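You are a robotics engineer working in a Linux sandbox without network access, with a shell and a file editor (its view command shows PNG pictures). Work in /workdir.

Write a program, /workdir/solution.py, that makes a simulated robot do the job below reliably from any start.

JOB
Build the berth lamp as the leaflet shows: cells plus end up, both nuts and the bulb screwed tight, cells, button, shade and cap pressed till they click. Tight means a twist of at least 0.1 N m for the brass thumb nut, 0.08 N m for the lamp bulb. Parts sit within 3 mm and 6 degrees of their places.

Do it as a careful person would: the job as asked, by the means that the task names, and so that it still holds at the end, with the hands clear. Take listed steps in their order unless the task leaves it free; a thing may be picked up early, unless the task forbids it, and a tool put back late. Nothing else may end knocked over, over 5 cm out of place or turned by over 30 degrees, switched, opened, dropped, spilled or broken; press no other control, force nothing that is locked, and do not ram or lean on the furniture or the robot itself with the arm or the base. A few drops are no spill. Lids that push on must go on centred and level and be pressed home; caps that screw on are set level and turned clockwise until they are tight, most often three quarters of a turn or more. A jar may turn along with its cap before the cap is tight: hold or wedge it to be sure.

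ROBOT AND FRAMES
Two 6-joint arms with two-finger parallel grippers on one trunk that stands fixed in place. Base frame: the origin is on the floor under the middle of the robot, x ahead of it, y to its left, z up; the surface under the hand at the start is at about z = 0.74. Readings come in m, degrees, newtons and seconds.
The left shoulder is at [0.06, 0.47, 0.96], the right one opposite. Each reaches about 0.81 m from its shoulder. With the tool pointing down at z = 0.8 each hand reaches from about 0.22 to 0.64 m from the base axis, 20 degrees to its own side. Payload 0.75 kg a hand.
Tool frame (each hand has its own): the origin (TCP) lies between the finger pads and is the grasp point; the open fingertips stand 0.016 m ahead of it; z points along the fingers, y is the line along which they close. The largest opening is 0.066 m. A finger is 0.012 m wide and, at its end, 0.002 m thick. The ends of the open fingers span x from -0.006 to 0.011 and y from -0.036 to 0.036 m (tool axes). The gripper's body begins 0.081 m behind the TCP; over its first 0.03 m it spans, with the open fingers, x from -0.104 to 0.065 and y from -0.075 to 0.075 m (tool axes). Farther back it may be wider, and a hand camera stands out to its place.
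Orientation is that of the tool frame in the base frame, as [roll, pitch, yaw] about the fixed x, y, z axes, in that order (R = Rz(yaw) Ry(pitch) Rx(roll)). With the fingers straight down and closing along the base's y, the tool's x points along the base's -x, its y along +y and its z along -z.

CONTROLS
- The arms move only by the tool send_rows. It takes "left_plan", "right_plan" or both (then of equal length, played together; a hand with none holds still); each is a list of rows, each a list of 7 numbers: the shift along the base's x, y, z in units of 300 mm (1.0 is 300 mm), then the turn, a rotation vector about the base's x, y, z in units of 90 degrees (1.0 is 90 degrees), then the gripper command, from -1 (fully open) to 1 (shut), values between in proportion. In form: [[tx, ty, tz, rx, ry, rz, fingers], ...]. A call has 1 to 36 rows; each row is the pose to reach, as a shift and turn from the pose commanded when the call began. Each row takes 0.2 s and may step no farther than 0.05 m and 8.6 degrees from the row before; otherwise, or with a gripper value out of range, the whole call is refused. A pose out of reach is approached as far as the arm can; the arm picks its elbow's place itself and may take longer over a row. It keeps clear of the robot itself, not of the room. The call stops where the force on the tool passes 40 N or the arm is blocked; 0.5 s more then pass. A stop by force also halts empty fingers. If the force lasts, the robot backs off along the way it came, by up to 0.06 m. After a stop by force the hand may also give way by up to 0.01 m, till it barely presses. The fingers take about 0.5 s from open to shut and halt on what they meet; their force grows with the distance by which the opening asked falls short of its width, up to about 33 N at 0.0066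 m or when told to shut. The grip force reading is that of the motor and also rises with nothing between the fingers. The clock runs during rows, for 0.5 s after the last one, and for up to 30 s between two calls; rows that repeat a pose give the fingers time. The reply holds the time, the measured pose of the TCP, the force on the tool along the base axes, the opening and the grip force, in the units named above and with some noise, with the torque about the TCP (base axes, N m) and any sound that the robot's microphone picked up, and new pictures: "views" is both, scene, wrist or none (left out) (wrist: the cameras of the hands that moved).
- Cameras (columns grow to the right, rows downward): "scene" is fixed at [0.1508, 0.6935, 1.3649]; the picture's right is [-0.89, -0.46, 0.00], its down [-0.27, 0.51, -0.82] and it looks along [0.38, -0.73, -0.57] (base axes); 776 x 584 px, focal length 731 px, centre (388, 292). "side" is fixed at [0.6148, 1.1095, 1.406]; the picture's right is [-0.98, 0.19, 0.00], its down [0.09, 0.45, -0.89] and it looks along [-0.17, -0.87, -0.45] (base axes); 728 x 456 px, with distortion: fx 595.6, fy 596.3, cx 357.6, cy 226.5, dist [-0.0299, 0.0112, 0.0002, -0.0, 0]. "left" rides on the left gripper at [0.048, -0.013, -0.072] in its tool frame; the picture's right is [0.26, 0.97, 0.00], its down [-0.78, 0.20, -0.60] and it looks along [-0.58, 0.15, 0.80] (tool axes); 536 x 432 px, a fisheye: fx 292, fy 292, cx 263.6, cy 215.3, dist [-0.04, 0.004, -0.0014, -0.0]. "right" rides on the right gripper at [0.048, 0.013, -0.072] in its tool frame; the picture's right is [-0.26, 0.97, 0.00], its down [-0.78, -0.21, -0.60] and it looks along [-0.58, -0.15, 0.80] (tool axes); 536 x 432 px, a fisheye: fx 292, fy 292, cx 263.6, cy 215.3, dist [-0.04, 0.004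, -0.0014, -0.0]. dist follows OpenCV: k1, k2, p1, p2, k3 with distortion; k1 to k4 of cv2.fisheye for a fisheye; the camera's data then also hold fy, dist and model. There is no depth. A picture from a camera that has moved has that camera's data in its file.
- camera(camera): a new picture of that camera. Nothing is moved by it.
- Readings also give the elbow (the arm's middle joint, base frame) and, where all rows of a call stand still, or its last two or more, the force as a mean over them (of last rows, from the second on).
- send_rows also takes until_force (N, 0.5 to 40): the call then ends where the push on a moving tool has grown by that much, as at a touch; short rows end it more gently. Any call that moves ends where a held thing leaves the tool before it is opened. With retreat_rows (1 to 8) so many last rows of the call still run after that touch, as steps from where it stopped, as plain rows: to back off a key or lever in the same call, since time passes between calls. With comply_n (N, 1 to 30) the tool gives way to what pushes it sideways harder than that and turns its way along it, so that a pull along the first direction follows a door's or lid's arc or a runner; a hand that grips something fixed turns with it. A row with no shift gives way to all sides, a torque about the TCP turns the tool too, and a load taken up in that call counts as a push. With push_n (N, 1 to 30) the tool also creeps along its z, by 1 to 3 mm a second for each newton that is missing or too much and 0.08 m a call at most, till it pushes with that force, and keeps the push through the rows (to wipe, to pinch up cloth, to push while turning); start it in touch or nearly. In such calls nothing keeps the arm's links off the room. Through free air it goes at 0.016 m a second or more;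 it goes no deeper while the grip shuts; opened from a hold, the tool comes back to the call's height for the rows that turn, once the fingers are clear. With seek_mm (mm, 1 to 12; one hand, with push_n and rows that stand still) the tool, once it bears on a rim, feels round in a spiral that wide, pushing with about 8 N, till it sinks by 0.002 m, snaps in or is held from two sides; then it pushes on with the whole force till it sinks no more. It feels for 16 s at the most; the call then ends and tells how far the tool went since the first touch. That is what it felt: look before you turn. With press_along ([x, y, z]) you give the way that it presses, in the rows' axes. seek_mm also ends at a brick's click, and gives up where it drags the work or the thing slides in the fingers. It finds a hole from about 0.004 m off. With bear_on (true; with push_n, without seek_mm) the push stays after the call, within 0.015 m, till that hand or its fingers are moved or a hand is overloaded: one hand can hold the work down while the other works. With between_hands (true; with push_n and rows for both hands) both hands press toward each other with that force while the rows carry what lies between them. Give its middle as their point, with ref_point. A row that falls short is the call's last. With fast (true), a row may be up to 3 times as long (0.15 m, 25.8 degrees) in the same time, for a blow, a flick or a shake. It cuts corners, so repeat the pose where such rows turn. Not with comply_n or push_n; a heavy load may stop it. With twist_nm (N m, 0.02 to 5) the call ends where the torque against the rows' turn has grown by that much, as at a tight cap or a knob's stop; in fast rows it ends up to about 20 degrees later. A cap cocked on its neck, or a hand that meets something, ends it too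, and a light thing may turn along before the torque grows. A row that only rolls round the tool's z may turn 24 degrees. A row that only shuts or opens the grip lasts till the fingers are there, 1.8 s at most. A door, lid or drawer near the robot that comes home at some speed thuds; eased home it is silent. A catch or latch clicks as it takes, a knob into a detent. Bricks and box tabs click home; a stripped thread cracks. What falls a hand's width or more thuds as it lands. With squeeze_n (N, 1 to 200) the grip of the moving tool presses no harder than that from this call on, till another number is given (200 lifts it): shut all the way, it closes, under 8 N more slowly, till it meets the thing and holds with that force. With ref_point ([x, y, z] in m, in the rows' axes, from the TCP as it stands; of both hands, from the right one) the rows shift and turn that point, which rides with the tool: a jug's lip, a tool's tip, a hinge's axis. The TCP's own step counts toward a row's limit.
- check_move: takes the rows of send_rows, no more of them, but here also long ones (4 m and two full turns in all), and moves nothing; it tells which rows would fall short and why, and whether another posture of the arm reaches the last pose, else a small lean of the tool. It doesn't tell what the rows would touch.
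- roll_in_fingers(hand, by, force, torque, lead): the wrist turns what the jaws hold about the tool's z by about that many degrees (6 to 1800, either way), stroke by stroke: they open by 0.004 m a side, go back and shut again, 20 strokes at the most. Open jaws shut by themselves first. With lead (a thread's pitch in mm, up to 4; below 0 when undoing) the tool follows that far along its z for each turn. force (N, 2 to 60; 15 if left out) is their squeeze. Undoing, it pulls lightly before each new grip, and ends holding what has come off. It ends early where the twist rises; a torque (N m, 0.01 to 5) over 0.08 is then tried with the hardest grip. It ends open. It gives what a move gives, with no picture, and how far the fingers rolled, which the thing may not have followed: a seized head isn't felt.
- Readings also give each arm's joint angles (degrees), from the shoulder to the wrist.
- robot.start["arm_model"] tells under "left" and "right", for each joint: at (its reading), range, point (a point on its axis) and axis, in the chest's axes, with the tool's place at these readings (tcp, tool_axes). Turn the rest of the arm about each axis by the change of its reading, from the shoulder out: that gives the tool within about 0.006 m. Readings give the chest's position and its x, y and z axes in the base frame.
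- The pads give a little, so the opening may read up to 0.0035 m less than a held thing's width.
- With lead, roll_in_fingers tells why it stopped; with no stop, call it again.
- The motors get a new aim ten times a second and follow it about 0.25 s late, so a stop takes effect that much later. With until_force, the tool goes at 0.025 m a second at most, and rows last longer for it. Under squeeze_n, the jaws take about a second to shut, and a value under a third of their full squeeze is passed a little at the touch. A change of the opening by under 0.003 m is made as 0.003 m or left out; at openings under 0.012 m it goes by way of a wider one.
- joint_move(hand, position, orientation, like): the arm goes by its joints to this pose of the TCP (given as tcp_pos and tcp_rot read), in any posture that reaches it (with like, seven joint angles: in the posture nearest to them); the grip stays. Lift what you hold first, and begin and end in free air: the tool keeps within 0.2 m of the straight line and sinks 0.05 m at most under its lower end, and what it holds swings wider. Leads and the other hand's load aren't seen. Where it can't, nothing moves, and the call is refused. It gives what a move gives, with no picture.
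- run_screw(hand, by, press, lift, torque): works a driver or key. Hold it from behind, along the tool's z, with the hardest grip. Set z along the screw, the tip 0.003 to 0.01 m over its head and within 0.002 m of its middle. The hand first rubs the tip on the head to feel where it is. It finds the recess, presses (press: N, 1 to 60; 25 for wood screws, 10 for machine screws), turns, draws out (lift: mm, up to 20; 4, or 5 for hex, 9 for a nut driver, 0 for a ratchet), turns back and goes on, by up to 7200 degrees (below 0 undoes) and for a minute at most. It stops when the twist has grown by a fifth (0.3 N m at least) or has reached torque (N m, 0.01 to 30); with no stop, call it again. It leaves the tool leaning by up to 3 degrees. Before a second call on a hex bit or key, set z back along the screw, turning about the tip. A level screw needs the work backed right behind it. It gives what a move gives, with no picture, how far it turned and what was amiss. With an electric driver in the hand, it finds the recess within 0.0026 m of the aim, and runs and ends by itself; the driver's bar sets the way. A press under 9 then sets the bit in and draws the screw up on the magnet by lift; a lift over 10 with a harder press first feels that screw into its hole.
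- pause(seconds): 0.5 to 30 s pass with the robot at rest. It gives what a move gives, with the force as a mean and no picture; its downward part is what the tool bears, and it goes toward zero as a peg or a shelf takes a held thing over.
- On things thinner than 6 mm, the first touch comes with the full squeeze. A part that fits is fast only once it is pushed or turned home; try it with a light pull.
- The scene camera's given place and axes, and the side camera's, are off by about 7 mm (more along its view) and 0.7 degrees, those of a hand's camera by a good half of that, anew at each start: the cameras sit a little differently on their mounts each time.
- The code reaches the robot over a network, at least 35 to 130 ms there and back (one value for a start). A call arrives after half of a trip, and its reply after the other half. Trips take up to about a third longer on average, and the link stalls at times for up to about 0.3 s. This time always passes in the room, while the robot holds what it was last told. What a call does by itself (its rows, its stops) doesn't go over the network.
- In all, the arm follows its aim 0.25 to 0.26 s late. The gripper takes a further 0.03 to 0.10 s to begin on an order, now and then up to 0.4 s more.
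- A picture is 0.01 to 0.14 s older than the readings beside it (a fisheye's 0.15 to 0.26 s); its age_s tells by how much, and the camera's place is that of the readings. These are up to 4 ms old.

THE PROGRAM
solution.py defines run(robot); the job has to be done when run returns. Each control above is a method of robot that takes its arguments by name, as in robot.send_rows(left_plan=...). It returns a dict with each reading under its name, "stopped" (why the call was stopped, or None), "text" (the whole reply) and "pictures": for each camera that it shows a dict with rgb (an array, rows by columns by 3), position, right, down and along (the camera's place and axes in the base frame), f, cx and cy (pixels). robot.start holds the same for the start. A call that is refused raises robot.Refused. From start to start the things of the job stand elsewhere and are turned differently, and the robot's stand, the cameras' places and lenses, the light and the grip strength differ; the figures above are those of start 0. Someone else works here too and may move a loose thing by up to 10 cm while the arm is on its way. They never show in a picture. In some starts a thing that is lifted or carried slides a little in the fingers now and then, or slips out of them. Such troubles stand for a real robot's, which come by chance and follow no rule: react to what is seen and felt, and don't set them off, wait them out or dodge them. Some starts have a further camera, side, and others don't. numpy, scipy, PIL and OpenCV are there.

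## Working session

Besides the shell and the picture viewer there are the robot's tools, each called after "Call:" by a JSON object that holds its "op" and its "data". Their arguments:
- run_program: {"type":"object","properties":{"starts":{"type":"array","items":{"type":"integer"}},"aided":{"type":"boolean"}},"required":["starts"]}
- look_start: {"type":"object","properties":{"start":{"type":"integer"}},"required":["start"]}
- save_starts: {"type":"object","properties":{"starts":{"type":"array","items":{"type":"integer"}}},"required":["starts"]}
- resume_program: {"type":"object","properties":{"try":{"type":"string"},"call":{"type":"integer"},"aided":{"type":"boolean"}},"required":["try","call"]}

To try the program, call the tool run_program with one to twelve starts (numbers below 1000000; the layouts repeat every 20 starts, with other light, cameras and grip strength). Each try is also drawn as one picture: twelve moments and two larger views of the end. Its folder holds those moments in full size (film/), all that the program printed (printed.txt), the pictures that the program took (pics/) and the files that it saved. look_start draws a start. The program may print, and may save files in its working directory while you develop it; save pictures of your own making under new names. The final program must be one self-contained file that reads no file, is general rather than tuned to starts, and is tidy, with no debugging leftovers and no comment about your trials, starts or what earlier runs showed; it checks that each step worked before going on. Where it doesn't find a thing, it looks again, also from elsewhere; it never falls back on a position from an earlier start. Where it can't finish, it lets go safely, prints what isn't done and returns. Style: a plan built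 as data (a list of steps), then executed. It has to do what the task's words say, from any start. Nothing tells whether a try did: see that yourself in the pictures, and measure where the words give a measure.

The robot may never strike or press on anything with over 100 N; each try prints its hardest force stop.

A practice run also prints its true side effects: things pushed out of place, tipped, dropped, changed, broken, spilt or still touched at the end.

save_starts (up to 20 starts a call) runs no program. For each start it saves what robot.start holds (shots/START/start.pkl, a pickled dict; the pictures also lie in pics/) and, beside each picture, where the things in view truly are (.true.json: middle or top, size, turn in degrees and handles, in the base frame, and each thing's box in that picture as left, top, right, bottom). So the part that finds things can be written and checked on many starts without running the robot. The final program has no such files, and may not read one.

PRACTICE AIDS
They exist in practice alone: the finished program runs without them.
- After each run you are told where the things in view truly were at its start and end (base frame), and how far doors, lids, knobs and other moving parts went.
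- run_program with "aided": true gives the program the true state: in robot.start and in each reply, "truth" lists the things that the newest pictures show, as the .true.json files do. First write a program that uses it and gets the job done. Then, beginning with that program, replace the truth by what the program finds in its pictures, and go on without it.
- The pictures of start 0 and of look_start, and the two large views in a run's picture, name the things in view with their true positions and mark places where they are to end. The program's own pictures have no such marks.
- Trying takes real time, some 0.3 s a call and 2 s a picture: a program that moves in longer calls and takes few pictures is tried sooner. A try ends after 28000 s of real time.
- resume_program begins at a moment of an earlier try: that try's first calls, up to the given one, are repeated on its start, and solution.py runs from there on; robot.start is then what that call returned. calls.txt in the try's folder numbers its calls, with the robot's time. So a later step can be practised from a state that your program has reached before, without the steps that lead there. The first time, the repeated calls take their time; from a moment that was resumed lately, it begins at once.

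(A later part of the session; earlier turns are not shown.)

```bash
cd /workdir; cat src/h_main.py; cat tools/fake.py tools/fake_hooks.py
```

```text
# ---------------------------------------------------------------- building the lamp

class Step:
    """A part's place on its base (mm), and how it is made fast there.

    The heights are those of its lower end where it meets the mouth, where it is surely inside and where it is home.
    It is pressed till it clicks, or screwed to a twist (N m) on a thread of some pitch, or just laid on.
    The hand may slant to its axis by some degrees. One that covers the lamp hides it from the hand that holds it.
    """

    def __init__(self, name, kind, base, at, heights, click=False, twist=0, pitch=0, squeeze=200, slant=0, covers=False):
        self.name, self.kind, self.base, self.at = name, kind, base, np.array([*at, 0]) * MM
        self.mouth, self.inside, self.home = np.array(heights) * MM
        self.click, self.twist, self.pitch, self.squeeze = click, twist, pitch * MM, squeeze
        self.slant, self.covers = slant, covers


PLAN = [Step('far cell', CELL, FOOT, WELLS[0], (26.2, 23.2, 8), click=True),
        Step('middle cell', CELL, FOOT, WELLS[1], (26.2, 23.2, 8), click=True),
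        Step('near cell', CELL, FOOT, WELLS[2], (26.2, 23.2, 8), click=True),
        Step('contact plate', PLATE, FOOT, (0, 0), (72.8, 61.5, 58.8), slant=25),
        Step('left nut', NUT, FOOT, POSTS[0], (72.8, 69.8, 61.6), twist=0.1, pitch=0.8),
        Step('right nut', NUT, FOOT, POSTS[1], (72.8, 69.8, 61.6), twist=0.1, pitch=0.8),
        Step('bulb', BULB, PLATE, (0, 0), (16.9, 13.9, 4.8), twist=0.08, pitch=2.5, squeeze=18),
        Step('button', BUTTON, FOOT, PIN, (28, 25, 17.5), click=True),
        Step('shade', SHADE, FOOT, (0, 0), (23.2, 21.2, 18), click=True, slant=20, covers=True),
        Step('cap', CAP, SHADE, (0, 0), (126, 123, 116), click=True, slant=20)]

ABOVE_BULB = 0.128
STROKE = 160 * DEG
TRIES = 10


class Builder(Handler):
    """Puts the parts on the lamp."""

    def __init__(self, robot):
        super().__init__(robot)
        self.placed = {}

    def site(self, step):
        """The frame along whose z the step's part goes in."""
        return self.all_of(step.base)[0].pose @ pose(step.at)

    def height(self, step, part):
        return apply(inverse(self.site(step)), part.place)[2]

    def seat(self, step, height):
        return self.site(step) @ pose(height * EZ)

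    def seats(self, step):
        return spun(self.seat(step, step.home), 24 if step.kind.is_round else 1)

    def take(self, step):
        """Takes a part with a grip that suits its step, after standing it up or bringing it nearer if need be."""
        for _ in range(5):
            part = self.find(step.kind)
            if part.tilt < 0.5:
                cost, grip, take, arm = self.best_move(part, grips_of(step.kind, step.slant), self.seats(step))
                if cost < 10:
                    self.pick(arm, part, grip, take)
                    return arm
            self.stage(part)
        raise Failed(f'the {step.kind.name} could not be taken upright')

    def watch(self, arm):
        """Looks where the part in hand is, also with the other hand's camera if that stands by."""
        self.check_load(arm)
        other = self.other(arm)
        if not other.parked:
            view, twin = self.look(other), Part(arm.held.kind, arm.held.pose)
            fit = Fit([view], [twin], {twin: spread(3, 1.5)}, self.others(other, arm.held), 3.0)
            if fit.roughly().finely(lenience=LENIENCE).share > 0.5:
                arm.held.pose, arm.in_hand = twin.pose, inverse(arm.tool) @ twin.pose

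    def insert(self, arm, step):
        """Brings the part in hand over its place and lets it sink in as far as it goes under a light push."""
        seat = inverse(self.site(step)) @ self.plan_put(arm, self.seats(step), wound=bool(step.twist))
        tool_at = lambda z: self.site(step) @ shifted(seat, (z - step.home) * EZ) @ inverse(arm.in_hand)
        self.travel(arm, tool_at(ABOVE_BULB if step.covers else step.mouth + 0.015))
        if step.covers:
            self.stand_by(self.other(arm), apply(self.site(step), 0.03 * EZ))
        self.watch(arm)
        arm.go(tool_at(step.mouth + 4 * MM), 0.004)
        for _ in range(5):
            for _ in range(2):
                self.watch(arm)
                arm.take_aim(tool_at(step.mouth), arm.in_hand[:3, 3], 0.5, 1.0, 4 * MM, 6)
            self.sink(arm, step, tool_at)
            self.watch(arm)
            if self.height(step, arm.held) < step.inside:
                return
            arm.go(tool_at(step.mouth + 4 * MM), 0.003, free=False)
        raise Failed(f'the {step.name} did not go in')

    def sink(self, arm, step, tool_at):
        """Sets the part in hand on the mouth, feels for the way in, and lowers it till it stops."""
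        point, mouth = arm.in_hand[:3, 3], apply(self.site(step), step.mouth * EZ)
        height = lambda: self.height(step, arm.held)
        self.touched()
        for depth in np.array([1, 3, 5]) * MM:
            if height() > step.mouth + 1.5 * MM:
                arm.follow([arm.lowered(point, mouth[2] - depth)], free=False)
        for _ in arm.comb(point, mouth):
            if height() < max(step.mouth - 2.5 * MM, step.inside):
                break
        for _ in range(10):
            before = height()
            arm.go(tool_at(before - 5 * MM), 0.002, free=False)
            if height() > before - 1.2 * MM:
                break

    def let_go(self, arm, step):
        """Opens the fingers around a part that is in its place."""
        arm.held.pose = self.seat(step, self.height(step, arm.held))
        arm.release()
        arm.regain_aim()
        self.touched()

    def bear_down(self, arm, point, forces):
        """Pushes harder and harder till it clicks."""
        for force in forces:
            if not arm.clicked:
                arm.push(-force * EZ, point)
        arm.relax()
        self.touched()

    def press(self, arm, step, part):
        """Presses the part home, with the fingertips on its top if it takes more than the grip can give."""
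        if arm.held:
            self.bear_down(arm, arm.in_hand[:3, 3], (7, 11, 15))
            self.let_go(arm, step)
            self.withdraw(arm)
        if not arm.clicked:
            self.measure(arm, step, part, 2)
            level, opening = step.kind.top
            touch = hand_pose(apply(part.pose, level * EZ), azimuth(-arm.tool[:3, 0])) @ pose(-TIP)
            arm.go(shifted(touch, 0.012 * EZ))
            arm.open(opening)
            arm.land(shifted(touch, -MM * EZ), TIP, 0.7, 2)
            self.bear_down(arm, TIP, (10, 15, 20, 25, 30, 35))
            arm.go(shifted(touch, 0.02 * EZ), free=False)
        if not arm.clicked:
            raise Failed(f'the {step.name} did not click')

    def measure(self, arm, step, part, rise):
        """Looks how high a part stands in its place, which is known to about rise (mm), and whether it shows there."""
        view, twin = self.look(arm), Part(part.kind, self.seat(step, self.height(step, part)))
        fit = Fit([view], [twin], {twin: spread([0.25, 0.25, rise], 0.7)}, self.others(arm, part), 3.0)
        seen = fit.finely((6, 4, 3, 2), LENIENCE).share > 0.45
        if seen:
            part.pose = self.seat(step, self.height(step, twin))
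        return seen

    def stands(self, arm, step, part):
        """Whether a part shows in its place, from where the hand is or else from a better viewpoint."""
        here, seen = arm.tool, self.measure(arm, step, part, 3)
        if not seen:
            self.travel(arm, self.viewpoint(arm, part.middle, (0, 0, 0.05 + part.kind.reach)))
            seen = self.measure(arm, step, part, 3)
            self.travel(arm, here)
        return seen

    def regrip(self, arm, step, part, angle, offset):
        """Takes a part on its thread anew, with the wrist at an angle and the part's axis by offset off the wrist's."""
        arm.open(step.kind.width + 10 * MM)
        arm.unwind(angle)
        self.measure(arm, step, part, 1)
        point = np.array([offset, 0, TIP[2]])
        level = apply(part.pose, (step.kind.heights[0] - 2 * MM) * EZ)
        T = hand_pose(level, azimuth(-arm.tool[:3, 0])) @ pose(-point)
        error = difference(arm.tool @ pose(point), T @ pose(point))
        if norm(error[:2]) > 0.7 * MM or abs(error[2]) > 2.5 * MM or norm(error[3:5]) > 1.5 * DEG:
            arm.land(shifted(T, -MM * EZ), point, 0.6, 1.2, 4 * MM)
        arm.shut_on(step.kind.width, step.name, step.squeeze)

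    def run_down(self, arm, step, part, idle):
        """Turns a part by one long stroke, and tells whether it met its seat. idle gathers the torques on the way."""
        start, gap, seated = arm.q @ arm.roll, arm.gap, False
        for torque in arm.twist(STROKE - start, 20 * DEG, step.pitch, 1.5):
            seated = torque > np.median(idle) + 0.09 or arm.gap < gap - 0.8 * MM
            if seated:
                break
            idle.append(torque)
        arm.relax()
        if arm.held:
            self.let_go(arm, step)
        else:
            part.pose = part.pose @ pose(step.pitch * (start - arm.q @ arm.roll) / (2 * np.pi) * EZ)
            self.touched(1.0)
        return seated

    def tighten(self, arm, step, part):
        """Turns a seated part till the fingers slip on it, and gives the torque that is read then."""
        self.regrip(arm, step, part, 0, 2.5 * MM)
        torques = sorted(arm.twist(42 * DEG, 7 * DEG, step.pitch, 4))
        arm.relax()
        self.touched(1.5)
        return np.mean(torques[-3:])

    def screw(self, arm, step, part):
        """Runs the part down stroke by stroke, and tightens it on its seat."""
        idle = [0.1]
        for _ in range(16):
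            if not arm.held:
                self.regrip(arm, step, part, -STROKE, 1.0 * MM)
            tight = self.run_down(arm, step, part, idle) and self.tighten(arm, step, part) > np.mean(idle) + step.twist
            if tight and self.height(step, part) < step.home + 3 * MM:
                self.withdraw(arm)
                return
        raise Failed(f'the {step.name} did not get tight on its seat')

    def lay(self, arm, step, part):
        if arm.held:
            self.let_go(arm, step)
            self.withdraw(arm)
        if not self.stands(arm, step, part) or self.height(step, part) > step.home + 3 * MM:
            raise Failed(f'the {step.name} does not lie in its place')

    def mount(self, step):
        """Does what is left of a step: takes the part, puts it in and makes it fast."""
        arm, part = self.busy, self.placed.get(step.name)
        if part and not self.stands(arm, step, part):
            self.parts.remove(self.placed.pop(step.name))
        if step.name not in self.placed:
            arm = self.take(step)
            part, arm.clicked = arm.held, False
            self.insert(arm, step)
            part.ride_on(self.all_of(step.base)[0])
            self.placed[step.name] = part
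        fasten = self.press if step.click else self.screw if step.twist else self.lay
        fasten(arm, step, part)
        part.pose = self.seat(step, step.home)

    def attempt(self, name, action):
        """Tries an action till it works, freeing the hands after each mishap. Tells whether it worked."""
        for _ in range(TRIES):
            try:
                self.recover()
                action()
                return True
            except (Failed, self.robot.Refused, np.linalg.LinAlgError) as mishap:
                print(f'While {name}: {mishap}.')
                self.upset = True
        return False


def run(robot):
    builder = Builder(robot)
    tasks = [('finding the parts', builder.get_ready), ('bringing the foot within reach', builder.fetch_foot),
             *((f'fitting the {step.name}', functools.partial(builder.mount, step)) for step in PLAN)]
    while tasks and builder.attempt(*tasks[0]):
        tasks.pop(0)
    builder.attempt('taking the hands away', builder.stand_clear)
    print('Not done: ' + ', '.join(name for name, _ in tasks) + '.' if tasks else 'The lamp is built.')
"""Offline stand-in for the robot: for catching crashes and planner failures only."""
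exec(open('/workdir/tools/lib.py').read())
import runpy, time
RGB={GREY:(135,139,135),MAT:(86,110,84),WOOD:(170,130,75),BLUE:(60,100,175),GREEN:(45,125,70),WHITE:(215,210,195),CREAM:(215,205,170),BRASS:(135,112,48),DARK:(44,45,42),STEEL:(118,114,102),HOLE:(30,28,22),ANY:(12,12,11)}
RGB[LABEL]=RGB[WHITE]; LUT=np.array([RGB[k] for k in range(13)],float)
NAMES = {'green cell': CELL, 'brass thumb nut': NUT, 'lamp bulb': BULB, 'dimmer button': BUTTON, 'shade cap': CAP, 'lamp shade': SHADE, 'contact plate': PLATE, 'lamp foot': FOOT}
class Refused(Exception): pass
class Fake:
    Refused=Refused
    def __init__(s,n,trouble=0):
        s.rng=np.random.default_rng(n); s.start=dict(start(n%20)); s.t=0; s.n=0; s.trouble=trouble
        T=truth(n%20 if n%20!=15 else 0); s.start['truth']=T
        c=[t for t in T if t['name']=='lamp foot'][0]['centre']; o=np.array([c[0]+.02+(.05 if n%20==15 else 0),c[1],.752])
        s.board=Body(BOARD.solids,pose(o)); s.table=Body([block(2000,2000,-10,0,MAT)],pose([.7,0,TABLE_Z])); s.parts=[]
        for t in T:
            k=NAMES.get(t['name'])
            if not k: continue
            x,y,z=t['centre']; x+=(.05 if n%20==15 else 0)
            if k is FOOT: P=pose(o-.005*EX)
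            elif k is PLATE: P=pose([x,y,.752],about(2,12*DEG))
            else:
                R=about(2,s.rng.uniform(0,6.28))@about(1,round(t['tilt']/90)*np.pi/2)
                P=k.resting(R,x,y,.755 if k is CELL and t['tilt']<10 else s.floor([x,y]))
            s.parts.append(Part(k,P))
        s.arms={}
        for p in s.parts:
            p.fixed=None
            if p.kind is BUTTON: p.solids=[rod(9.6,0,16,DARK,bores=[rod(3.5,0,11,ANY)])]
        for side in('left','right'):
            A=Arm(s,side); A.cmd=A.chain.forward(A.friction.aim(A.q)); A.true=copy.deepcopy(A.calibration); A.part=None; A.want=-1
            A.true.state=s.rng.multivariate_normal(np.zeros(30),A.true.covariance*.6); A.true.state[24:]=0; s.arms[side]=A
        s.foot=[p for p in s.parts if p.kind is FOOT][0]; s.sounds=[]
    def floor(s,p): return BOARD_Z if (np.abs(np.array(p[:2])-s.board.pose[:2,3])<BOARD_SIZE/2).all() else TABLE_Z
    def reply(s,**k):
        r={'time_s':s.t,'stopped':None,'text':' '.join(s.sounds),'pictures':{},'truth':s.start['truth'],**k}
        if s.sounds: r['heard']=' '.join(s.sounds)
        s.sounds=[]
        for side,A in s.arms.items():
            T=A.chain.forward(A.q)
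            r.update({side+'_tcp_pos':T[:3,3].round(4).tolist(),side+'_tcp_rot':Rotation.from_matrix(T[:3,:3]).as_euler('xyz',degrees=True).round(1).tolist(),side+'_joint angles':np.insert(A.q/DEG,2,0).round(1).tolist(),side+'_finger_gap':round(A.gap,4),side+'_contact_force':[0,0,0],side+'_torque':[0,0,s.rng.uniform(0,.08)+.17*(getattr(getattr(A,'part',None),'turned',0)>8)],side+'_grip_force':0})
        return r
    def step(s,A,grip):
        aim=A.chain.backward(A.cmd); lead=np.array([.2,1.3,.6,.15,.3,.25])*DEG
        rest=aim+Friction.SAG*gravity_load(aim); q=np.clip(A.q,rest-lead,rest+lead)
        A.q=q+(q!=A.q)*s.rng.normal(size=6)*Friction.SCATTER*.6
        if 'contact' in HOOKS: HOOKS['contact'](s,A)
        T=A.true.tool(A.q); want=(1-grip)/2*FULL_GAP
        if A.part is not None and want>A.gap+.002:
            p=A.part; A.part=None
            if 'release' in HOOKS: HOOKS['release'](s,A,p)
        if A.part is None and want<A.gap:
            for p in s.parts:
                pts=apply(inverse(T)@p.pose,skin(p.solids,3*MM)); pts=pts[(abs(pts[:,0]-.003)<.008)&(pts[:,2]>-.01)&(pts[:,2]<.0163)&(abs(pts[:,1])<A.gap/2+.001)]
                if len(pts)>2 and np.ptp(pts[:,1])>want:
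                    A.part=p; A.gap=np.ptp(pts[:,1]); A.hold=inverse(T)@p.pose
                    if p.fixed is None: A.hold[1,3]-=(pts[:,1].max()+pts[:,1].min())/2
                    break
        if A.part is None: A.gap=want
        elif A.part.fixed is None: A.part.pose=T@A.hold
        s.t+=.2
    def send_rows(s,left_plan=None,right_plan=None,views=None,**k):
        for side,plan in(('left',left_plan),('right',right_plan)):
            if plan is None: continue
            A=s.arms[side]; T0=A.cmd; assert 1<=len(plan)<=36
            for row in plan:
                T=nudged(T0,np.array(row[:6])*np.repeat([.3,90*DEG],3)); d=difference(T,A.cmd); assert norm(d[:3])<.0501 and norm(d[3:])<(24 if norm(d[:3])<1e-4 else 8.61)*DEG and abs(row[6])<=1,(d/U,row)
                A.cmd=T; s.step(A,row[6]); A.want=row[6]
                if A.part is not None and norm(d[:3])<.001 and norm((A.part.place-s.foot.place)[:2])<.05 and A.part.place[2]<.82: A.part.turned=getattr(A.part,'turned',0)+norm(d[3:])
        s.t+=.5; return s.reply()
    def joint_move(s,hand,position,orientation,like=None):
        A=s.arms[hand]; A.cmd=pose(position,Rotation.from_euler('xyz',orientation,degrees=True).as_matrix()); s.step(A,A.want); return s.reply()
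    def pause(s,seconds): s.t+=seconds; return s.reply()
    def roll_in_fingers(s,**k): return HOOKS['roll'](s,**k)
    def camera(s,camera):
        if camera=='scene': return {'pictures':{camera:s.start['pictures'][camera]}}
        A=s.arms[camera]; pic=dict(s.start['pictures'][camera]); v=View(pic); T=A.true.tool(A.q); v.pose=T@A.true.mount()
        px=np.mgrid[:432,:536][::-1].reshape(2,-1).T
        _,c,up,_,_=cast([s.table,s.board,*s.parts,Body(fingers(A.gap),T)],v.eye,v.rays(px))
        im=(LUT[c]*(1-np.where(c==DARK,.4,.2)*(1-np.clip(up,0,1)))[:,None]).reshape(432,536,3)
        pic['rgb']=np.clip(cv2.GaussianBlur(im,(0,0),.7)+s.rng.normal(size=im.shape)*1.5,0,255).astype(np.uint8)
        s.n+=1; cv2.imwrite('last.png',pic['rgb'][:,:,::-1]); return {'pictures':{camera:pic}}
HOOKS={}
if os.path.exists('/workdir/tools/fake_hooks.py'): exec(open('/workdir/tools/fake_hooks.py').read())
if __name__=='__main__':
    n=int(sys.argv[1]); d='/workdir/out/fake%d'%n; os.makedirs(d,exist_ok=True); os.chdir(d); t=time.time()
    f=Fake(n,*map(float,sys.argv[2:])); runpy.run_path('/workdir/solution.py')['run'](f); print('fake time %.0f, pictures %d, real %.0f'%(f.t,f.n,time.time()-t))
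def _release(s,A,p):
    if p.fixed is not None: return
    if p.kind is FOOT:
        p.pose=pose([*p.place[:2],s.floor(p.place)],about(2,azimuth(p.pose[:3,0]))); return
    R=p.pose[:3,:3]; t=p.tilt; z=R[:,2]
    goal=EZ if t<.6 else -EZ if t>2.5 else unit(z*[1,1,0])
    if norm((p.middle-s.foot.place)[:2])<.09:
        l=apply(inverse(s.foot.pose),p.place); c=min(SITES,key=lambda c:norm(c-l[:2])); p.pose=s.foot.pose@pose([*c,SEAT[p.kind.name]*MM],about(2,0 if p.kind.is_round else np.round(azimuth((inverse(s.foot.pose)@p.pose)[:3,0])/np.pi)*np.pi)); p.fixed=1; return
    p.pose=p.kind.resting(turn_onto(z,goal)@R,*p.middle[:2],s.floor(p.middle))
SEAT={'cell':8.3,'contact plate':58.8,'thumb nut':61.6,'lamp bulb':64.3,'button':17.5,'lamp shade':18,'shade cap':129}
def _contact(s,A):
    p=A.part
    if p is s.foot:
        T=A.true.tool(A.q); A.hold=inverse(T)@pose(apply(T,TIP)-22.6*MM*EZ)
    elif p is not None and p.fixed is None:
        for _ in range(3):
            T=A.true.tool(A.q); l=apply(inverse(s.foot.pose),(T@A.hold)[:3,3]); d=SEAT[p.kind.name]*MM-l[2]
            if norm(l[:2])<.08 and d>0:
                A.q=A.q+np.linalg.solve(A.chain.rates(A.q),np.r_[-.5*(l[:2]-min(SITES,key=lambda c:norm(c-l[:2]))),d,0,0,0])
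                if d>.009 and not getattr(p,'clicked',0): p.clicked=1; s.sounds.append('snap')
SITES=np.array([*WELLS,*POSTS,PIN])*MM
HOOKS.update(release=_release,contact=_contact)
```

```bash
cd /workdir; cat tools/lib.py; cat tools/dev.py | head -60; ls shots | head -80; ls runs/025_start19 | head -40; cat src/z_dev.py | head -120
```

```text
import sys, os, pickle, json, glob
sys.path.insert(0,'/workdir/tools')
import numpy as np, cv2
from mont import mont
from dev import dots, bgr, start, truth
_F=['a_geom','b_models','palette','c_view','d_arm','e_bench']+[os.path.basename(f)[:-3] for f in sorted(glob.glob('/workdir/src/[f-y]_*.py'))]
exec(''.join(open('/workdir/src/%s.py'%f).read() for f in _F))
np.set_printoptions(precision=2,suppress=True,linewidth=200)
U=np.repeat([MM,DEG],3)
class _L(pickle.Unpickler):
    def persistent_load(s, name): return None if name == 'REC' else globals()[name]
def load(path): return _L(open(path,'rb')).load()
def picture(f):
    p=json.load(open(f[:-4]+'.json')); p['rgb']=cv2.imread(f)[:,:,::-1]; return p
def pics_of(run):
    """call number -> picture file, for camera calls"""
    L=pickle.load(open(run+'/log.pkl','rb'))
    files=sorted((f for f in glob.glob(run+'/pics/*.png') if not os.path.basename(f).startswith('000')),key=lambda f:int(os.path.basename(f).split('_')[0]))
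    cams=[e for e in L if e['call']=='camera']
    return {e['n']:f for e,f in zip(cams,files)}
def overlay(view,bodies,others=(),z=1.5,gain=1.25):
    im=cv2.resize(np.clip(view.rgb[:,:,::-1]*gain,0,255).astype(np.uint8),None,fx=z,fy=z,interpolation=cv2.INTER_CUBIC)
    o=Outline(view,bodies,others,5.0)
    if len(o.owner):
        px=view.project(o.points()); off,tr=o.search(px,2,LENIENCE); good=(tr>.25)&(abs(off)<1)
        dots(im,px[good],(0,255,0),z,0.9); dots(im,px[~good],(0,0,255),z,0.9)
    return im
class Replay:
    def __init__(s,run):
        s.L={e['n']:e for e in pickle.load(open(run+'/log.pkl','rb'))}; s.P=pics_of(run); s.n=0
        s.start=start(int(run.split('start')[-1])%20) if os.path.exists('/workdir/shots/%s/start.pkl'%run.split('start')[-1]) else None
    def camera(s,camera): return {'pictures':{camera:picture(s.P[s.n])}}
import sys, pickle, json, os
sys.path.insert(0,'/workdir/tools')
import numpy as np, cv2
from mont import mont
np.set_printoptions(precision=3,suppress=True,linewidth=200)
def load_log(run):
    L=pickle.load(open(run+'/log.pkl','rb'))
    for e in L:
        for p in e['pictures'].values(): p['rgb']=cv2.imdecode(p['rgb'],1)[:,:,::-1]
    return L
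def bgr(v): return np.ascontiguousarray(v.rgb[:,:,::-1]).astype(np.uint8)
def dots(im,uv,col,z=1,r=1):
    for u in uv:
        if np.isfinite(u).all() and abs(u).max()<5000: cv2.circle(im,(int(((u[0]+.5)*z-.5)*16),int(((u[1]+.5)*z-.5)*16)),int(r*16),col,-1,cv2.LINE_AA,4)
def start(s): return pickle.load(open(f'/workdir/shots/{s}/start.pkl','rb'))
def truth(s):
    T={}
    for c in ['scene','left','right','side']:
        f=f'/workdir/shots/{s}/pics/000_{c}.true.json'
        if os.path.exists(f):
            for t in json.load(open(f))['things']:
                if 'yaw' in t: T[(t['name'],tuple(t['centre']))]=t
    return list(T.values())
0
1
10
11
12
13
14
15
16
17
18
19
2
3
4
5
6
7
8
9
calls.txt
detail.txt
film
film.png
fits.pkl
log.pkl
looks.pkl
moves.pkl
pics
printed.txt
solution.py
state_122.pkl
state_157.pkl
state_188.pkl
state_268.pkl
state_308.pkl
state_320.pkl
state_336.pkl
state_372.pkl
state_555.pkl
state_62.pkl
state_98.pkl


# ---------------------------------------------------------------- dev harness
import pickle, time, os, traceback
np.set_printoptions(precision=2, suppress=True, linewidth=200)
U = np.repeat([MM, DEG], 3)


class Recorder:
    def __init__(s, robot):
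        s.robot, s.start, s.Refused, s.n, s.log, s.t = robot, robot.start, robot.Refused, 0, [], robot.start['time_s']
        s.truth = robot.start.get('truth')

    def __getattr__(s, name):
        def call(**a):
            s.n += 1
            r = getattr(s.robot, name)(**a)
            s.t = r.get('time_s', s.t); s.truth = r.get('truth') or s.truth
            s.log.append({**{k: v for k, v in r.items() if k not in ('pictures', 'truth')}, 'call': name, 'args': a, 'n': s.n})
            return r
        return call

    def __reduce__(s):
        return (int, (0,))


DETAIL = open('detail.txt', 'w')
def note(*a):
    print('[%d %.0fs]' % (REC.n, REC.t), *a, file=DETAIL, flush=True)
def say(*a):
    note(*a); print('[%d %.0fs]' % (REC.n, REC.t), *a)
def extras(r):
    return {k: v for k, v in r.items() if not k.startswith(('left_', 'right_', 'chest', 'left joints', 'right joints', 'truth', 'text', 'pictures', 'time_s', 'arm_model', 'stopped in')) and v is not None}
def show(arm, tag):
    note(tag, arm.side, 'tcp', arm.tool[:3, 3] / MM, 'F', np.array(arm.reply[arm.side + '_contact_force']), 'gap %.1f' % (arm.gap / MM), extras(arm.reply))

FITS = []
_finely = Fit.finely
def finely(s, *a, **k):
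    _finely(s, *a, **k)
    v = s.views[-1]
    FITS.append(dict(n=REC.n, pose=v.pose, grey=v.grey, share=s.share, hits=s.hits, edges=s.edges,
                     bodies=[(b.solids, b.pose) for b in s.bodies], others=[(b.solids, b.pose) for b in s.others],
                     riders=[(b.solids, b.pose) for b in v.riders]))
    return s
Fit.finely = finely


def plain(x):
    if isinstance(x, Solid):
        return {'class': type(x).__name__, **{k: plain(v) for k, v in vars(x).items()}}
    if isinstance(x, dict):
        return {k: plain(v) for k, v in x.items()}
    if isinstance(x, (list, tuple)):
        return type(x)(plain(v) for v in x)
    return x


import io
class Saver(pickle.Pickler):
    def persistent_id(s, o):
        if isinstance(o, Recorder): return 'REC'
        if isinstance(o, type) and globals().get(o.__name__) is o: return o.__name__
        return SHARED.get(id(o))
class Loader(pickle.Unpickler):
    def persistent_load(s, name): return REC if name == 'REC' else globals()[name]
SHARED = {id(v): k for k, v in list(globals().items()) if k.isupper() and (isinstance(v, list) and v and isinstance(v[0], Solid) or type(v).__name__ == 'Kind')}
def dump(o, name):
    with open(name, 'wb') as f: Saver(f).dump(o)
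def checkpoint(bench, tag):
    dump(bench, 'state_%d.pkl' % REC.n); note('CHECKPOINT', tag)
def resume(path):
    bench = Loader(open(path, 'rb')).load(); REC.n = int(path.split('_')[-1][:-4])
    if not hasattr(bench, 'placed'):
        bench.placed = {s.name: p for s, p in zip(PLAN, [p for p in bench.parts if p.carrier])}; bench.upset = False
        bench.busy = next((a for a in bench.arms if not a.parked), bench.arms[0])
        for a in bench.arms: a.clicked = False
    bench.__dict__.setdefault('vain', [])
    for a in bench.arms:
        if not hasattr(a, 'commanded'): a.lose_aim(); a.friction = Friction(); a.regain_aim()
    return bench
def true_things():
    T = {}
    for t in REC.truth or []: T[t['name'], tuple(t.get('centre', ()))] = t
    return [t for t in T.values() if 'yaw' in t]

MOVES = []
_learn = Friction.learn
def learn(s, aim, q, directions):
    MOVES.append((REC.n, id(s), aim, q, directions, s.state.copy(), aim - s.aim(q, directions))); _learn(s, aim, q, directions)
Friction.learn = learn

LOOKS = {}
_picture = Bench.picture
def picture(s, arm):
    f = io.BytesIO(); Saver(f).dump(s); LOOKS[REC.n + 1] = (f.getvalue(), arm.side, true_things())
    v = _picture(s, arm); v.n = REC.n; return v
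Bench.picture = picture

_register = Bench.register
def register(s, view, *a):
    before = view.arm.tool; f = _register(s, view, *a)
    note('   look', view.arm.side, 'share %.2f' % f.share, 'board %d/%d lamp %d/%d' % (f.hits[0], f.edges[0], f.hits[1:].sum(), f.edges[1:].sum()), 'corr', difference(view.arm.tool, before) / U, *(['foot', s.foot.place / MM, '%.1f' % (azimuth(s.foot.pose[:3, 0]) / DEG)] if s.foot else []))
    return f
Bench.register = register


_confirm = Bench.confirm
def confirm(s, part, view):
    before = part.pose; ok = _confirm(s, part, view); note('   confirm', ok, difference(part.pose, before) / U); return ok
Bench.confirm = confirm
_take_aim = Arm.take_aim
def take_aim(s, T, point, *a, **k):
    n = REC.n; ok = _take_aim(s, T, point, *a, **k)
    note('   aim', ok, 'tries', REC.n - n, difference(s.calibration.tool(s.lowered(point, apply(T, point)[2])) @ pose(point), T @ pose(point)) / U); return ok
Arm.take_aim = take_aim


def wrap_method(cls, name, after=None, before=None):
    f = getattr(cls, name)
```

```bash
cd /workdir; cat src/e_bench.py
```

```text
# ---------------------------------------------------------------- what is where

LENIENCE = 0.45
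SIGHT = 0.43


def sliding(shift, angle):
    """The covariance of a thing that can only slide and turn on a level top."""
    return spread([shift, shift, 0.05], [0.03, 0.03, angle])


class Part(Body):
    def __init__(self, kind, at):
        super().__init__(kind.solids, at)
        self.kind, self.seen_from, self.merit = kind, np.inf, 0.0

    def move_to(self, T):
        """Takes a new pose; of those that look the same, the nearest."""
        spins = 360 if self.kind.is_round else 2 if self.kind is PLATE else 1
        self.pose = max(T @ pose(rotation=about(2, np.arange(spins) * 2 * np.pi / spins)),
                        key=lambda twin: np.sum(twin[:3, :3] * self.pose[:3, :3]))

    def fall(self):
        """It has left the fingers: unless it has a place on the lamp, it lies somewhere below."""
        if not self.carrier:
            self.pose = shifted(self.pose, (BOARD_Z - apply(self.pose, self.kind.skin)[:, 2].min()) * EZ)
        self.seen_from = np.inf

    @property
    def middle(self):
        return apply(self.pose, self.kind.middle)

    @property
    def heart(self):
        return apply(self.pose, self.kind.heart)

    def reversed(self):
        """A twin that is turned end for end, with its bulk in the same place."""
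        return Part(self.kind, self.pose @ pose(2 * self.kind.heart, about(0, np.pi)))

    @property
    def tilt(self):
        return angle_between(self.pose[:3, 2], EZ)


class Evidence:
    """How much better each pixel of a view suits each material than what the known bodies would show there."""

    PITCH = 4

    def __init__(self, view, bodies):
        self.view, self.bodies = view, bodies
        columns, rows = -(-view.size // self.PITCH)
        pixels = np.mgrid[:rows, :columns][::-1].reshape(2, -1).T * self.PITCH + (self.PITCH - 1) / 2
        expected = np.where(view.shows(pixels), view.cast(bodies, pixels)[1], ANY)
        self.usual = np.zeros(view.codes.shape, np.float32)
        for colour in np.unique(expected):
            near = cv2.dilate(self.spread_out(expected == colour), np.ones((5, 5)))
            np.maximum(self.usual, near * ODDS[colour][view.codes], out=self.usual)
        self.unknown = self.spread_out(expected == ANY)

    def spread_out(self, flags):
        """A picture of full size from a flag for each sampled pixel."""
        width, height = self.view.size
        flags = np.uint8(flags).reshape(-(-height // self.PITCH), -1)
        return flags.repeat(self.PITCH, 0).repeat(self.PITCH, 1)[:height, :width]

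    def weigh(self, pixels, colours):
        x, y = (np.clip(np.rint(pixels[..., k]), 0, self.view.size[k] - 1).astype(int) for k in (0, 1))
        odds = (ODDS[colours, self.view.codes[y, x]] + 0.25) / (self.usual[y, x] + 0.12)
        return np.where(self.unknown[y, x], 0, np.log(odds))

    def blobs(self, kind):
        """The middles of unexplained patches that have the kind's colour and about its size, the likeliest first."""
        odd = np.uint8(ODDS[kind.colour][self.view.codes] > np.maximum(self.usual + 0.2, 0.4))
        odd = cv2.morphologyEx(cv2.morphologyEx(odd, cv2.MORPH_CLOSE, np.ones((3, 3))), cv2.MORPH_OPEN, np.ones((2, 2)))
        _, _, stats, middles = cv2.connectedComponentsWithStats(odd)
        places = self.view.on_level(middles[1:], TABLE_Z + kind.middle[2] / 2 + 6 * MM)
        radius = self.view.focal[0] * kind.reach / np.linalg.norm(places - self.view.eye, axis=1)
        size = stats[1:, cv2.CC_STAT_AREA] / radius ** 2
        order = np.argsort(np.abs(np.log(size / 1.5)))
        return [middles[1 + k] for k in order if 0.12 < size[k] < 9 and stats[1 + k, cv2.CC_STAT_AREA] > 12]

    def patch(self, part):
        """Evenly spread pixels that the part would cover, its materials there, the pixels' pitch and the share in view."""
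        radius = 1.2 * self.view.focal[0] * part.kind.reach / norm(part.middle - self.view.eye)
        pixels = self.view.project(part.middle) + np.mgrid[-16:17, -16:17].reshape(2, -1).T * radius / 16
        depth, colours = cast([part], self.view.eye, self.view.rays(pixels))[:2]
        covered = np.isfinite(depth)
        seen = covered & self.view.shows(pixels)
        seen[seen] = depth[seen] < self.view.cast(self.bodies, pixels[seen])[0] + 2 * MM
        return pixels[seen], colours[seen], radius / 16, seen.sum() / max(covered.sum(), 1)

    def support(self, part):
        """The evidence for the part: its sum, its mean (0 if the kind's own colour is lacking), and the share in view."""
        pixels, colours, pitch, share = self.patch(part)
        total, own = self.weigh(pixels, colours).sum(), pixels[colours == part.kind.colour]
        lacking = self.view.suits(own, part.kind.colour).sum() < 0.3 * len(own)
        return total * pitch ** 2, 0 if lacking else total / max(len(pixels), 1), share

    def slide(self, part):
        """Shifts the part along the table to where the evidence for it is greatest, and gives that evidence."""
        pixels, colours, pitch, _ = self.patch(part)
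        shifts = np.mgrid[-7:8, -7:8].reshape(2, -1).T * pitch
        totals = self.weigh(pixels + shifts[:, None], colours).sum(1) - 0.01 * np.linalg.norm(shifts, axis=1)
        place = self.view.on_level(self.view.project(part.middle) + shifts[totals.argmax()], part.middle[2])
        part.pose = shifted(part.pose, place - part.middle)
        return totals.max() * pitch ** 2


class Bench:
    """The arms, and all that is known of the things on the table."""

    def __init__(self, robot):
        self.robot = robot
        self.arms = [Arm(robot, side) for side in ('left', 'right')]
        self.table, self.platform = Body(TABLE, pose([0.55, 0, BOARD_Z])), Body(PLATFORM, pose())
        self.board, self.parts, self.foot_doubt = None, [], sliding(3, 3)

    def other(self, arm):
        return self.arms[arm is self.arms[0]]

    def all_of(self, kind):
        return [part for part in self.parts if part.kind is kind]

    @property
    def foot(self):
        return next(iter(self.all_of(FOOT)), None)

    def lamp(self):
        return [part for part in self.parts if part.moves_with(self.foot)]

    def ground(self):
        return [self.table, self.platform] + ([self.board] if self.board else [])

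    def hand(self, arm):
        return Body(PALM + fingers(arm.gap), arm.tool)

    def others(self, arm, *apart):
        """What an arm's camera may see, apart from these bodies and what the arm holds."""
        bodies = [*self.ground(), *self.parts, self.hand(self.other(arm))]
        return [body for body in bodies if body not in apart and body is not arm.held]

    def floor(self, points):
        """The height of the table or the board under points."""
        on_board = (np.abs(apply(inverse(self.board.pose), points)[..., :2]) < BOARD_SIZE / 2).all(-1)
        return np.where(on_board, BOARD_Z, TABLE_Z)

    def near_edge(self, part):
        return np.ptp(self.floor(apply(part.pose, part.kind.skin * 1.2))) > 0

    def settled(self, part):
        """The part sunk as low as tipping it a little lets it, as when it leans on the board's edge."""
        angles = np.arange(-24, 25, 3) * DEG
        tips = (about(0, angles)[:, None] @ about(1, angles)).reshape(-1, 3, 3) @ part.pose[:3, :3]
        points = (part.kind.skin - part.kind.middle) @ np.swapaxes(tips, 1, 2)
        heights = (self.floor(part.middle + points) - points[..., 2]).max(1)
        middle = np.r_[part.middle[:2], heights.min()]
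        return Part(part.kind, pose(middle, tips[heights.argmin()]) @ pose(-part.kind.middle))

    def picture(self, arm):
        view = View(self.robot.camera(camera=arm.side)['pictures'][arm.side], arm.grey)
        from_camera = inverse(arm.calibration.mount())
        view.pose, view.doubt = arm.calibration.expect(arm.q)
        view.arm, view.riders = arm, [Body(fingers(arm.gap), from_camera)]
        if arm.held:
            view.riders.append(Body(arm.held.solids, from_camera @ arm.in_hand))
        view.rebalance(self.others(arm))
        arm.grey = view.grey
        return view

    def find_mount(self, arm):
        """Finds where the hand's camera truly sits, by the fingers at two openings in its pictures."""
        mount, covariance = arm.calibration.mount(), spread(4, 0.35)
        for gap in (0.02, FULL_GAP):
            arm.open(gap)
            view = self.picture(arm)
            view.pose, view.riders = mount, []
            fit = Fit([view], [Body(fingers(arm.gap), pose())], {view: covariance}).roughly(2000).finely()
            mount, covariance = view.pose, fit.covariance(view) + spread(0.3, 0.02)
        arm.calibration = Calibration(arm.chain, mount, covariance)

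    def fit_scene(self, view, board_doubt, foot_doubt):
        """Fits the poses of the view, the board and the lamp, and gives the shares of their edges that it shows."""
        free = {view: view.doubt, self.board: board_doubt, **({self.foot: foot_doubt} if self.foot else {})}
        bodies = [self.board, *self.lamp()]
        fit = Fit([view], bodies, free, self.others(view.arm, *bodies))
        if max(np.trace(doubt[:3, :3]) for doubt in free.values()) > (3 * MM) ** 2:
            fit.roughly()
        fit.finely(lenience=LENIENCE)
        return fit, [(fit.hits[some].sum() + 10) / (fit.edges[some].sum() + 10) for some in (slice(1), slice(1, None))]

    def register(self, view):
        """Corrects the view's pose, its arm and the lamp by the picture, searching wider where things seem pushed."""
        arm, doubts = view.arm, [sliding(0.01, 0.001), self.foot_doubt + sliding(0.2, 0.2)]
        fit, shares = self.fit_scene(view, *doubts)
        for k, doubt, enough, gain in ((1, sliding(3, 4), 0.62, 10), (1, sliding(10, 12), 0.45, 10),
                                       (0, sliding(4, 1.5), 0.4, 40)):
            if shares[k] < enough:
                poses, widened = [mover.pose for mover in fit.movers], [*doubts[:k], doubt, *doubts[k + 1:]]
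                fit.undo()
                wider, better = self.fit_scene(view, *widened)
                if better[k] > shares[k] + 0.1 and wider.hits.sum() > fit.hits.sum() + gain:
                    fit, shares, doubts = wider, better, widened
                else:
                    fit.move_to(poses)
        view.shows_lamp = shares[1] > 0.45
        if fit.hits.sum() < 25 or fit.share < 0.2:
            fit.undo()
            return fit
        arm.calibration.learn(view.pose, fit.covariance(view))
        if self.foot:
            self.foot_doubt = fit.covariance(self.foot)
        if arm.held:
            arm.held.pose = arm.tool @ arm.in_hand
        return fit

    def touched(self, shift=0.7):
        """The lamp may have slid by about this much (mm)."""
        self.foot_doubt = self.foot_doubt + sliding(shift, shift)

    def look(self, arm):
        view = self.picture(arm)
        self.register(view)
        return view

    def appraise(self, part, evidence, *apart, lenience=0.0):
        """Fits a resting part to a view, and gives how well it explains that: 0 if it is not to be believed.

        A part that leans is less sure of its height and its tilt.
        """
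        view, kind = evidence.view, part.kind
        rise, lean = (3, 6) if abs(np.sin(2 * part.tilt)) > 0.07 else (0.5, 1)
        shift = max(2, kind.reach / MM / 10)
        fit = Fit([view], [part], {part: spread([shift, shift, rise], [lean, lean, 6])},
                  self.others(view.arm, part, *apart), spacing=3.0)
        edges = (fit.roughly(300) if shift > 4 else fit).finely((5, 3, 2, 2), lenience).share
        total, mean, share = evidence.support(part)
        part.seen_from, part.merit = norm(part.middle - view.eye), mean * edges
        return total * edges * (edges > kind.least_edges and mean > kind.least_colour and share > 0.5)

    def confirm(self, part, view):
        """Fits a resting part anew, if the view shows it about where it was."""
        evidence = Evidence(view, self.others(view.arm, part))
        for lenience in (0, LENIENCE):
            twin = Part(part.kind, part.pose)
            if self.appraise(twin, evidence, part, lenience=lenience):
                part.move_to(twin.pose)
                return True
        return False

    def fit_load(self, view, in_hand, shift, angle):
        """Fits the held part, which may have slid (mm) and swung (degrees) from a pose in the fingers."""
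        tool, riders, view.riders = view.arm.tool, view.riders, view.riders[:1]
        part = Part(view.arm.held.kind, tool @ in_hand)
        doubt = spread([shift, 0.4, shift], [1, angle, 1], tool[:3, :3])
        fit = Fit([view], [part], {part: hinged(doubt, part.place - apply(tool, TIP))}, self.others(view.arm), spacing=3.0)
        (fit.roughly() if shift > 2 else fit).finely((5, 3, 2, 2), LENIENCE)
        view.riders = riders
        return fit, inverse(tool) @ part.pose

    def guesses(self, kind, view, pixel, headings):
        """The ways in which a part of this kind may rest with its bulk behind a pixel."""
        for attitude, floor in itertools.product(kind.attitudes(headings), (TABLE_Z, BOARD_Z)):
            part = Part(kind, kind.resting(attitude, 0, 0, floor))
            part.pose = shifted(part.pose, view.on_level(pixel, part.heart[2]) - part.heart)
            in_rack = (np.abs(apply(inverse(self.board.pose), part.middle)[:2] / MM - RACK_HOLES[1]) < (13, 50)).all()
            if floor in self.floor(part.middle + kind.reach / 3 * np.array([EX, EY, -EX, -EY])) and not in_rack:
                yield part

    def racked(self, view, pixel):
        """The ways in which a cell may stand in the rack behind a pixel."""
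        for hole, k in itertools.product(RACK_HOLES, range(9)):
            at = pose(np.array([*hole, 10]) * MM, turn(heading(k * np.pi / 4) * (k > 0) * 14 * DEG))
            cell = Part(CELL, self.board.pose @ at @ pose(-7 * MM * EZ))
            if norm(view.on_level(pixel, cell.middle[2]) - cell.middle) < 0.025:
                yield cell

    def candidates(self, kind, evidence, pixel):
        """The parts of this kind around a pixel that the colours speak for."""
        view, start = evidence.view, pixel
        for headings in (6, 18):
            parts = sorted(self.guesses(kind, view, start, headings), key=lambda part: -evidence.slide(part))
            start = view.project(parts[0].heart) if parts else start
        parts = [part for rank, part in enumerate(parts) if rank < 6 or kind.tumbles and np.sin(part.tilt) < 0.1]
        for part in [part for part in parts[:3] if self.near_edge(part)]:
            for _ in range(2):
                part = self.settled(part)
                evidence.slide(part)
            parts.append(part)
        racked = self.racked(view, pixel) if kind is CELL else []
        return parts + sorted(racked, key=lambda part: -evidence.support(part)[0])[:3]

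    def identify(self, kind, evidence, pixel, *known):
        """The part of this kind that best explains the surroundings of a pixel, if any does."""
        parts = self.candidates(kind, evidence, pixel) + [Part(kind, part.pose) for part in known]
        scores = {part: self.appraise(part, evidence, *known) for part in parts}
        best = max(scores, key=scores.get, default=None)
        if not best or not scores[best]:
            return None
        if kind is BUTTON:
            return best.reversed() if self.is_reversed(best, evidence.view, *known) else best
        if kind.tumbles and np.sin(best.tilt) > 0.7:
            twin = best.reversed()
            return twin if self.appraise(twin, evidence, *known) > scores[best] else best
        if kind is PLATE and best.pose[0, 0] < 0:
            best.pose = best.pose @ pose(rotation=about(2, np.pi))
        return best

    def is_reversed(self, button, view, known=None):
        """Whether a fitted button points the wrong way, by the dark hole in its underside or else by what was known."""
        facing = unit(view.eye - button.middle) @ button.pose[:3, 2]
        ring = about(2, np.arange(16) * np.pi / 8) @ EX * MM
        points = np.multiply.outer([1, 2, 5, 6.5], ring) + (facing > 0) * BUTTON.height * EZ
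        x, y = np.moveaxis(view.project(apply(button.pose, points)).astype(np.float32), -1, 0)
        middle, around = cv2.remap(view.image, x, y, cv2.INTER_LINEAR).mean(2).reshape(2, -1)
        lightness = middle.mean() / np.percentile(around, 20)
        if known and (abs(facing) < 0.35 or 0.6 < lightness < 0.85):
            return button.pose[:3, 2] @ known.pose[:3, 2] < 0
        return (facing > 0) == (lightness < 0.7)

    def loose(self):
        return [part for part in self.parts if not part.carrier and all(part is not arm.held for arm in self.arms)]

    def missing(self):
        return [kind for k, kind in enumerate(STOCK) if STOCK[:k].count(kind) >= len(self.all_of(kind))]

    def check_known(self, view):
        """Identifies anew the loose parts that a view shows changed, or from nearer by; forgets those that are gone."""
        for part in self.loose():
            distance = norm(part.middle - view.eye)
            if part.kind is FOOT or distance > SIGHT or not view.shows(view.project(part.middle)):
                continue
            evidence = Evidence(view, self.others(view.arm, part))
            _, mean, share = evidence.support(part)
            if share > 0.7 and (mean < part.kind.least_colour + 0.3 or distance < 0.7 * part.seen_from):
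                found = self.identify(part.kind, evidence, view.project(part.heart), part)
                if found:
                    part.move_to(found.pose)
                    part.seen_from = distance
                elif mean < 0.6 * part.kind.least_colour and share > 0.85:
                    self.parts.remove(part)

    def find_missing(self, view):
        evidence = None
        for kind in self.missing():
            evidence = evidence or Evidence(view, self.others(view.arm))
            holes = view.project(apply(self.board.pose, np.c_[RACK_HOLES, [28] * 3] * MM))
            pixels = evidence.blobs(kind)[:5] + list(holes[view.shows(holes) & (kind is CELL)])
            found = [self.identify(kind, evidence, pixel) for pixel in pixels]
            found = [part for part in found if part and part.middle[0] > 0.2 and part.seen_from < SIGHT]
            if found:
                self.parts.append(max(found, key=lambda part: part.merit))
                evidence = None

    def find_board(self, view):
        """Finds the board as the oblong that holds the most grey and has the most of the table's green around it."""
        pitch = 5 * MM
        places = np.moveaxis(np.mgrid[0.2:1:pitch, -0.7:0.7:pitch, BOARD_Z:1], 0, -1)[:, :, 0]
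        pixels = view.project(places)
        view.rebalance([self.table])
        greyness = view.shows(pixels) * (view.suits(pixels, GREY) - view.suits(pixels, MAT))
        inside, around = (cv2.boxFilter(greyness, -1, np.int32(size[::-1] / pitch), normalize=False)
                          for size in (BOARD_SIZE, BOARD_SIZE + 0.04))
        board = Part(BOARD, pose(places.reshape(-1, 3)[(2 * inside - around).argmax()]))
        self.table.pose = board.pose
        view.rebalance([self.table, board])
        fit = Fit([view], [board], {view: spread(7, 0.7), board: sliding(12, 2)}, [self.table]).roughly(2000).finely()
        self.table.pose = board.pose
        self.board = board if fit.share > 0.2 else None
        return fit
```

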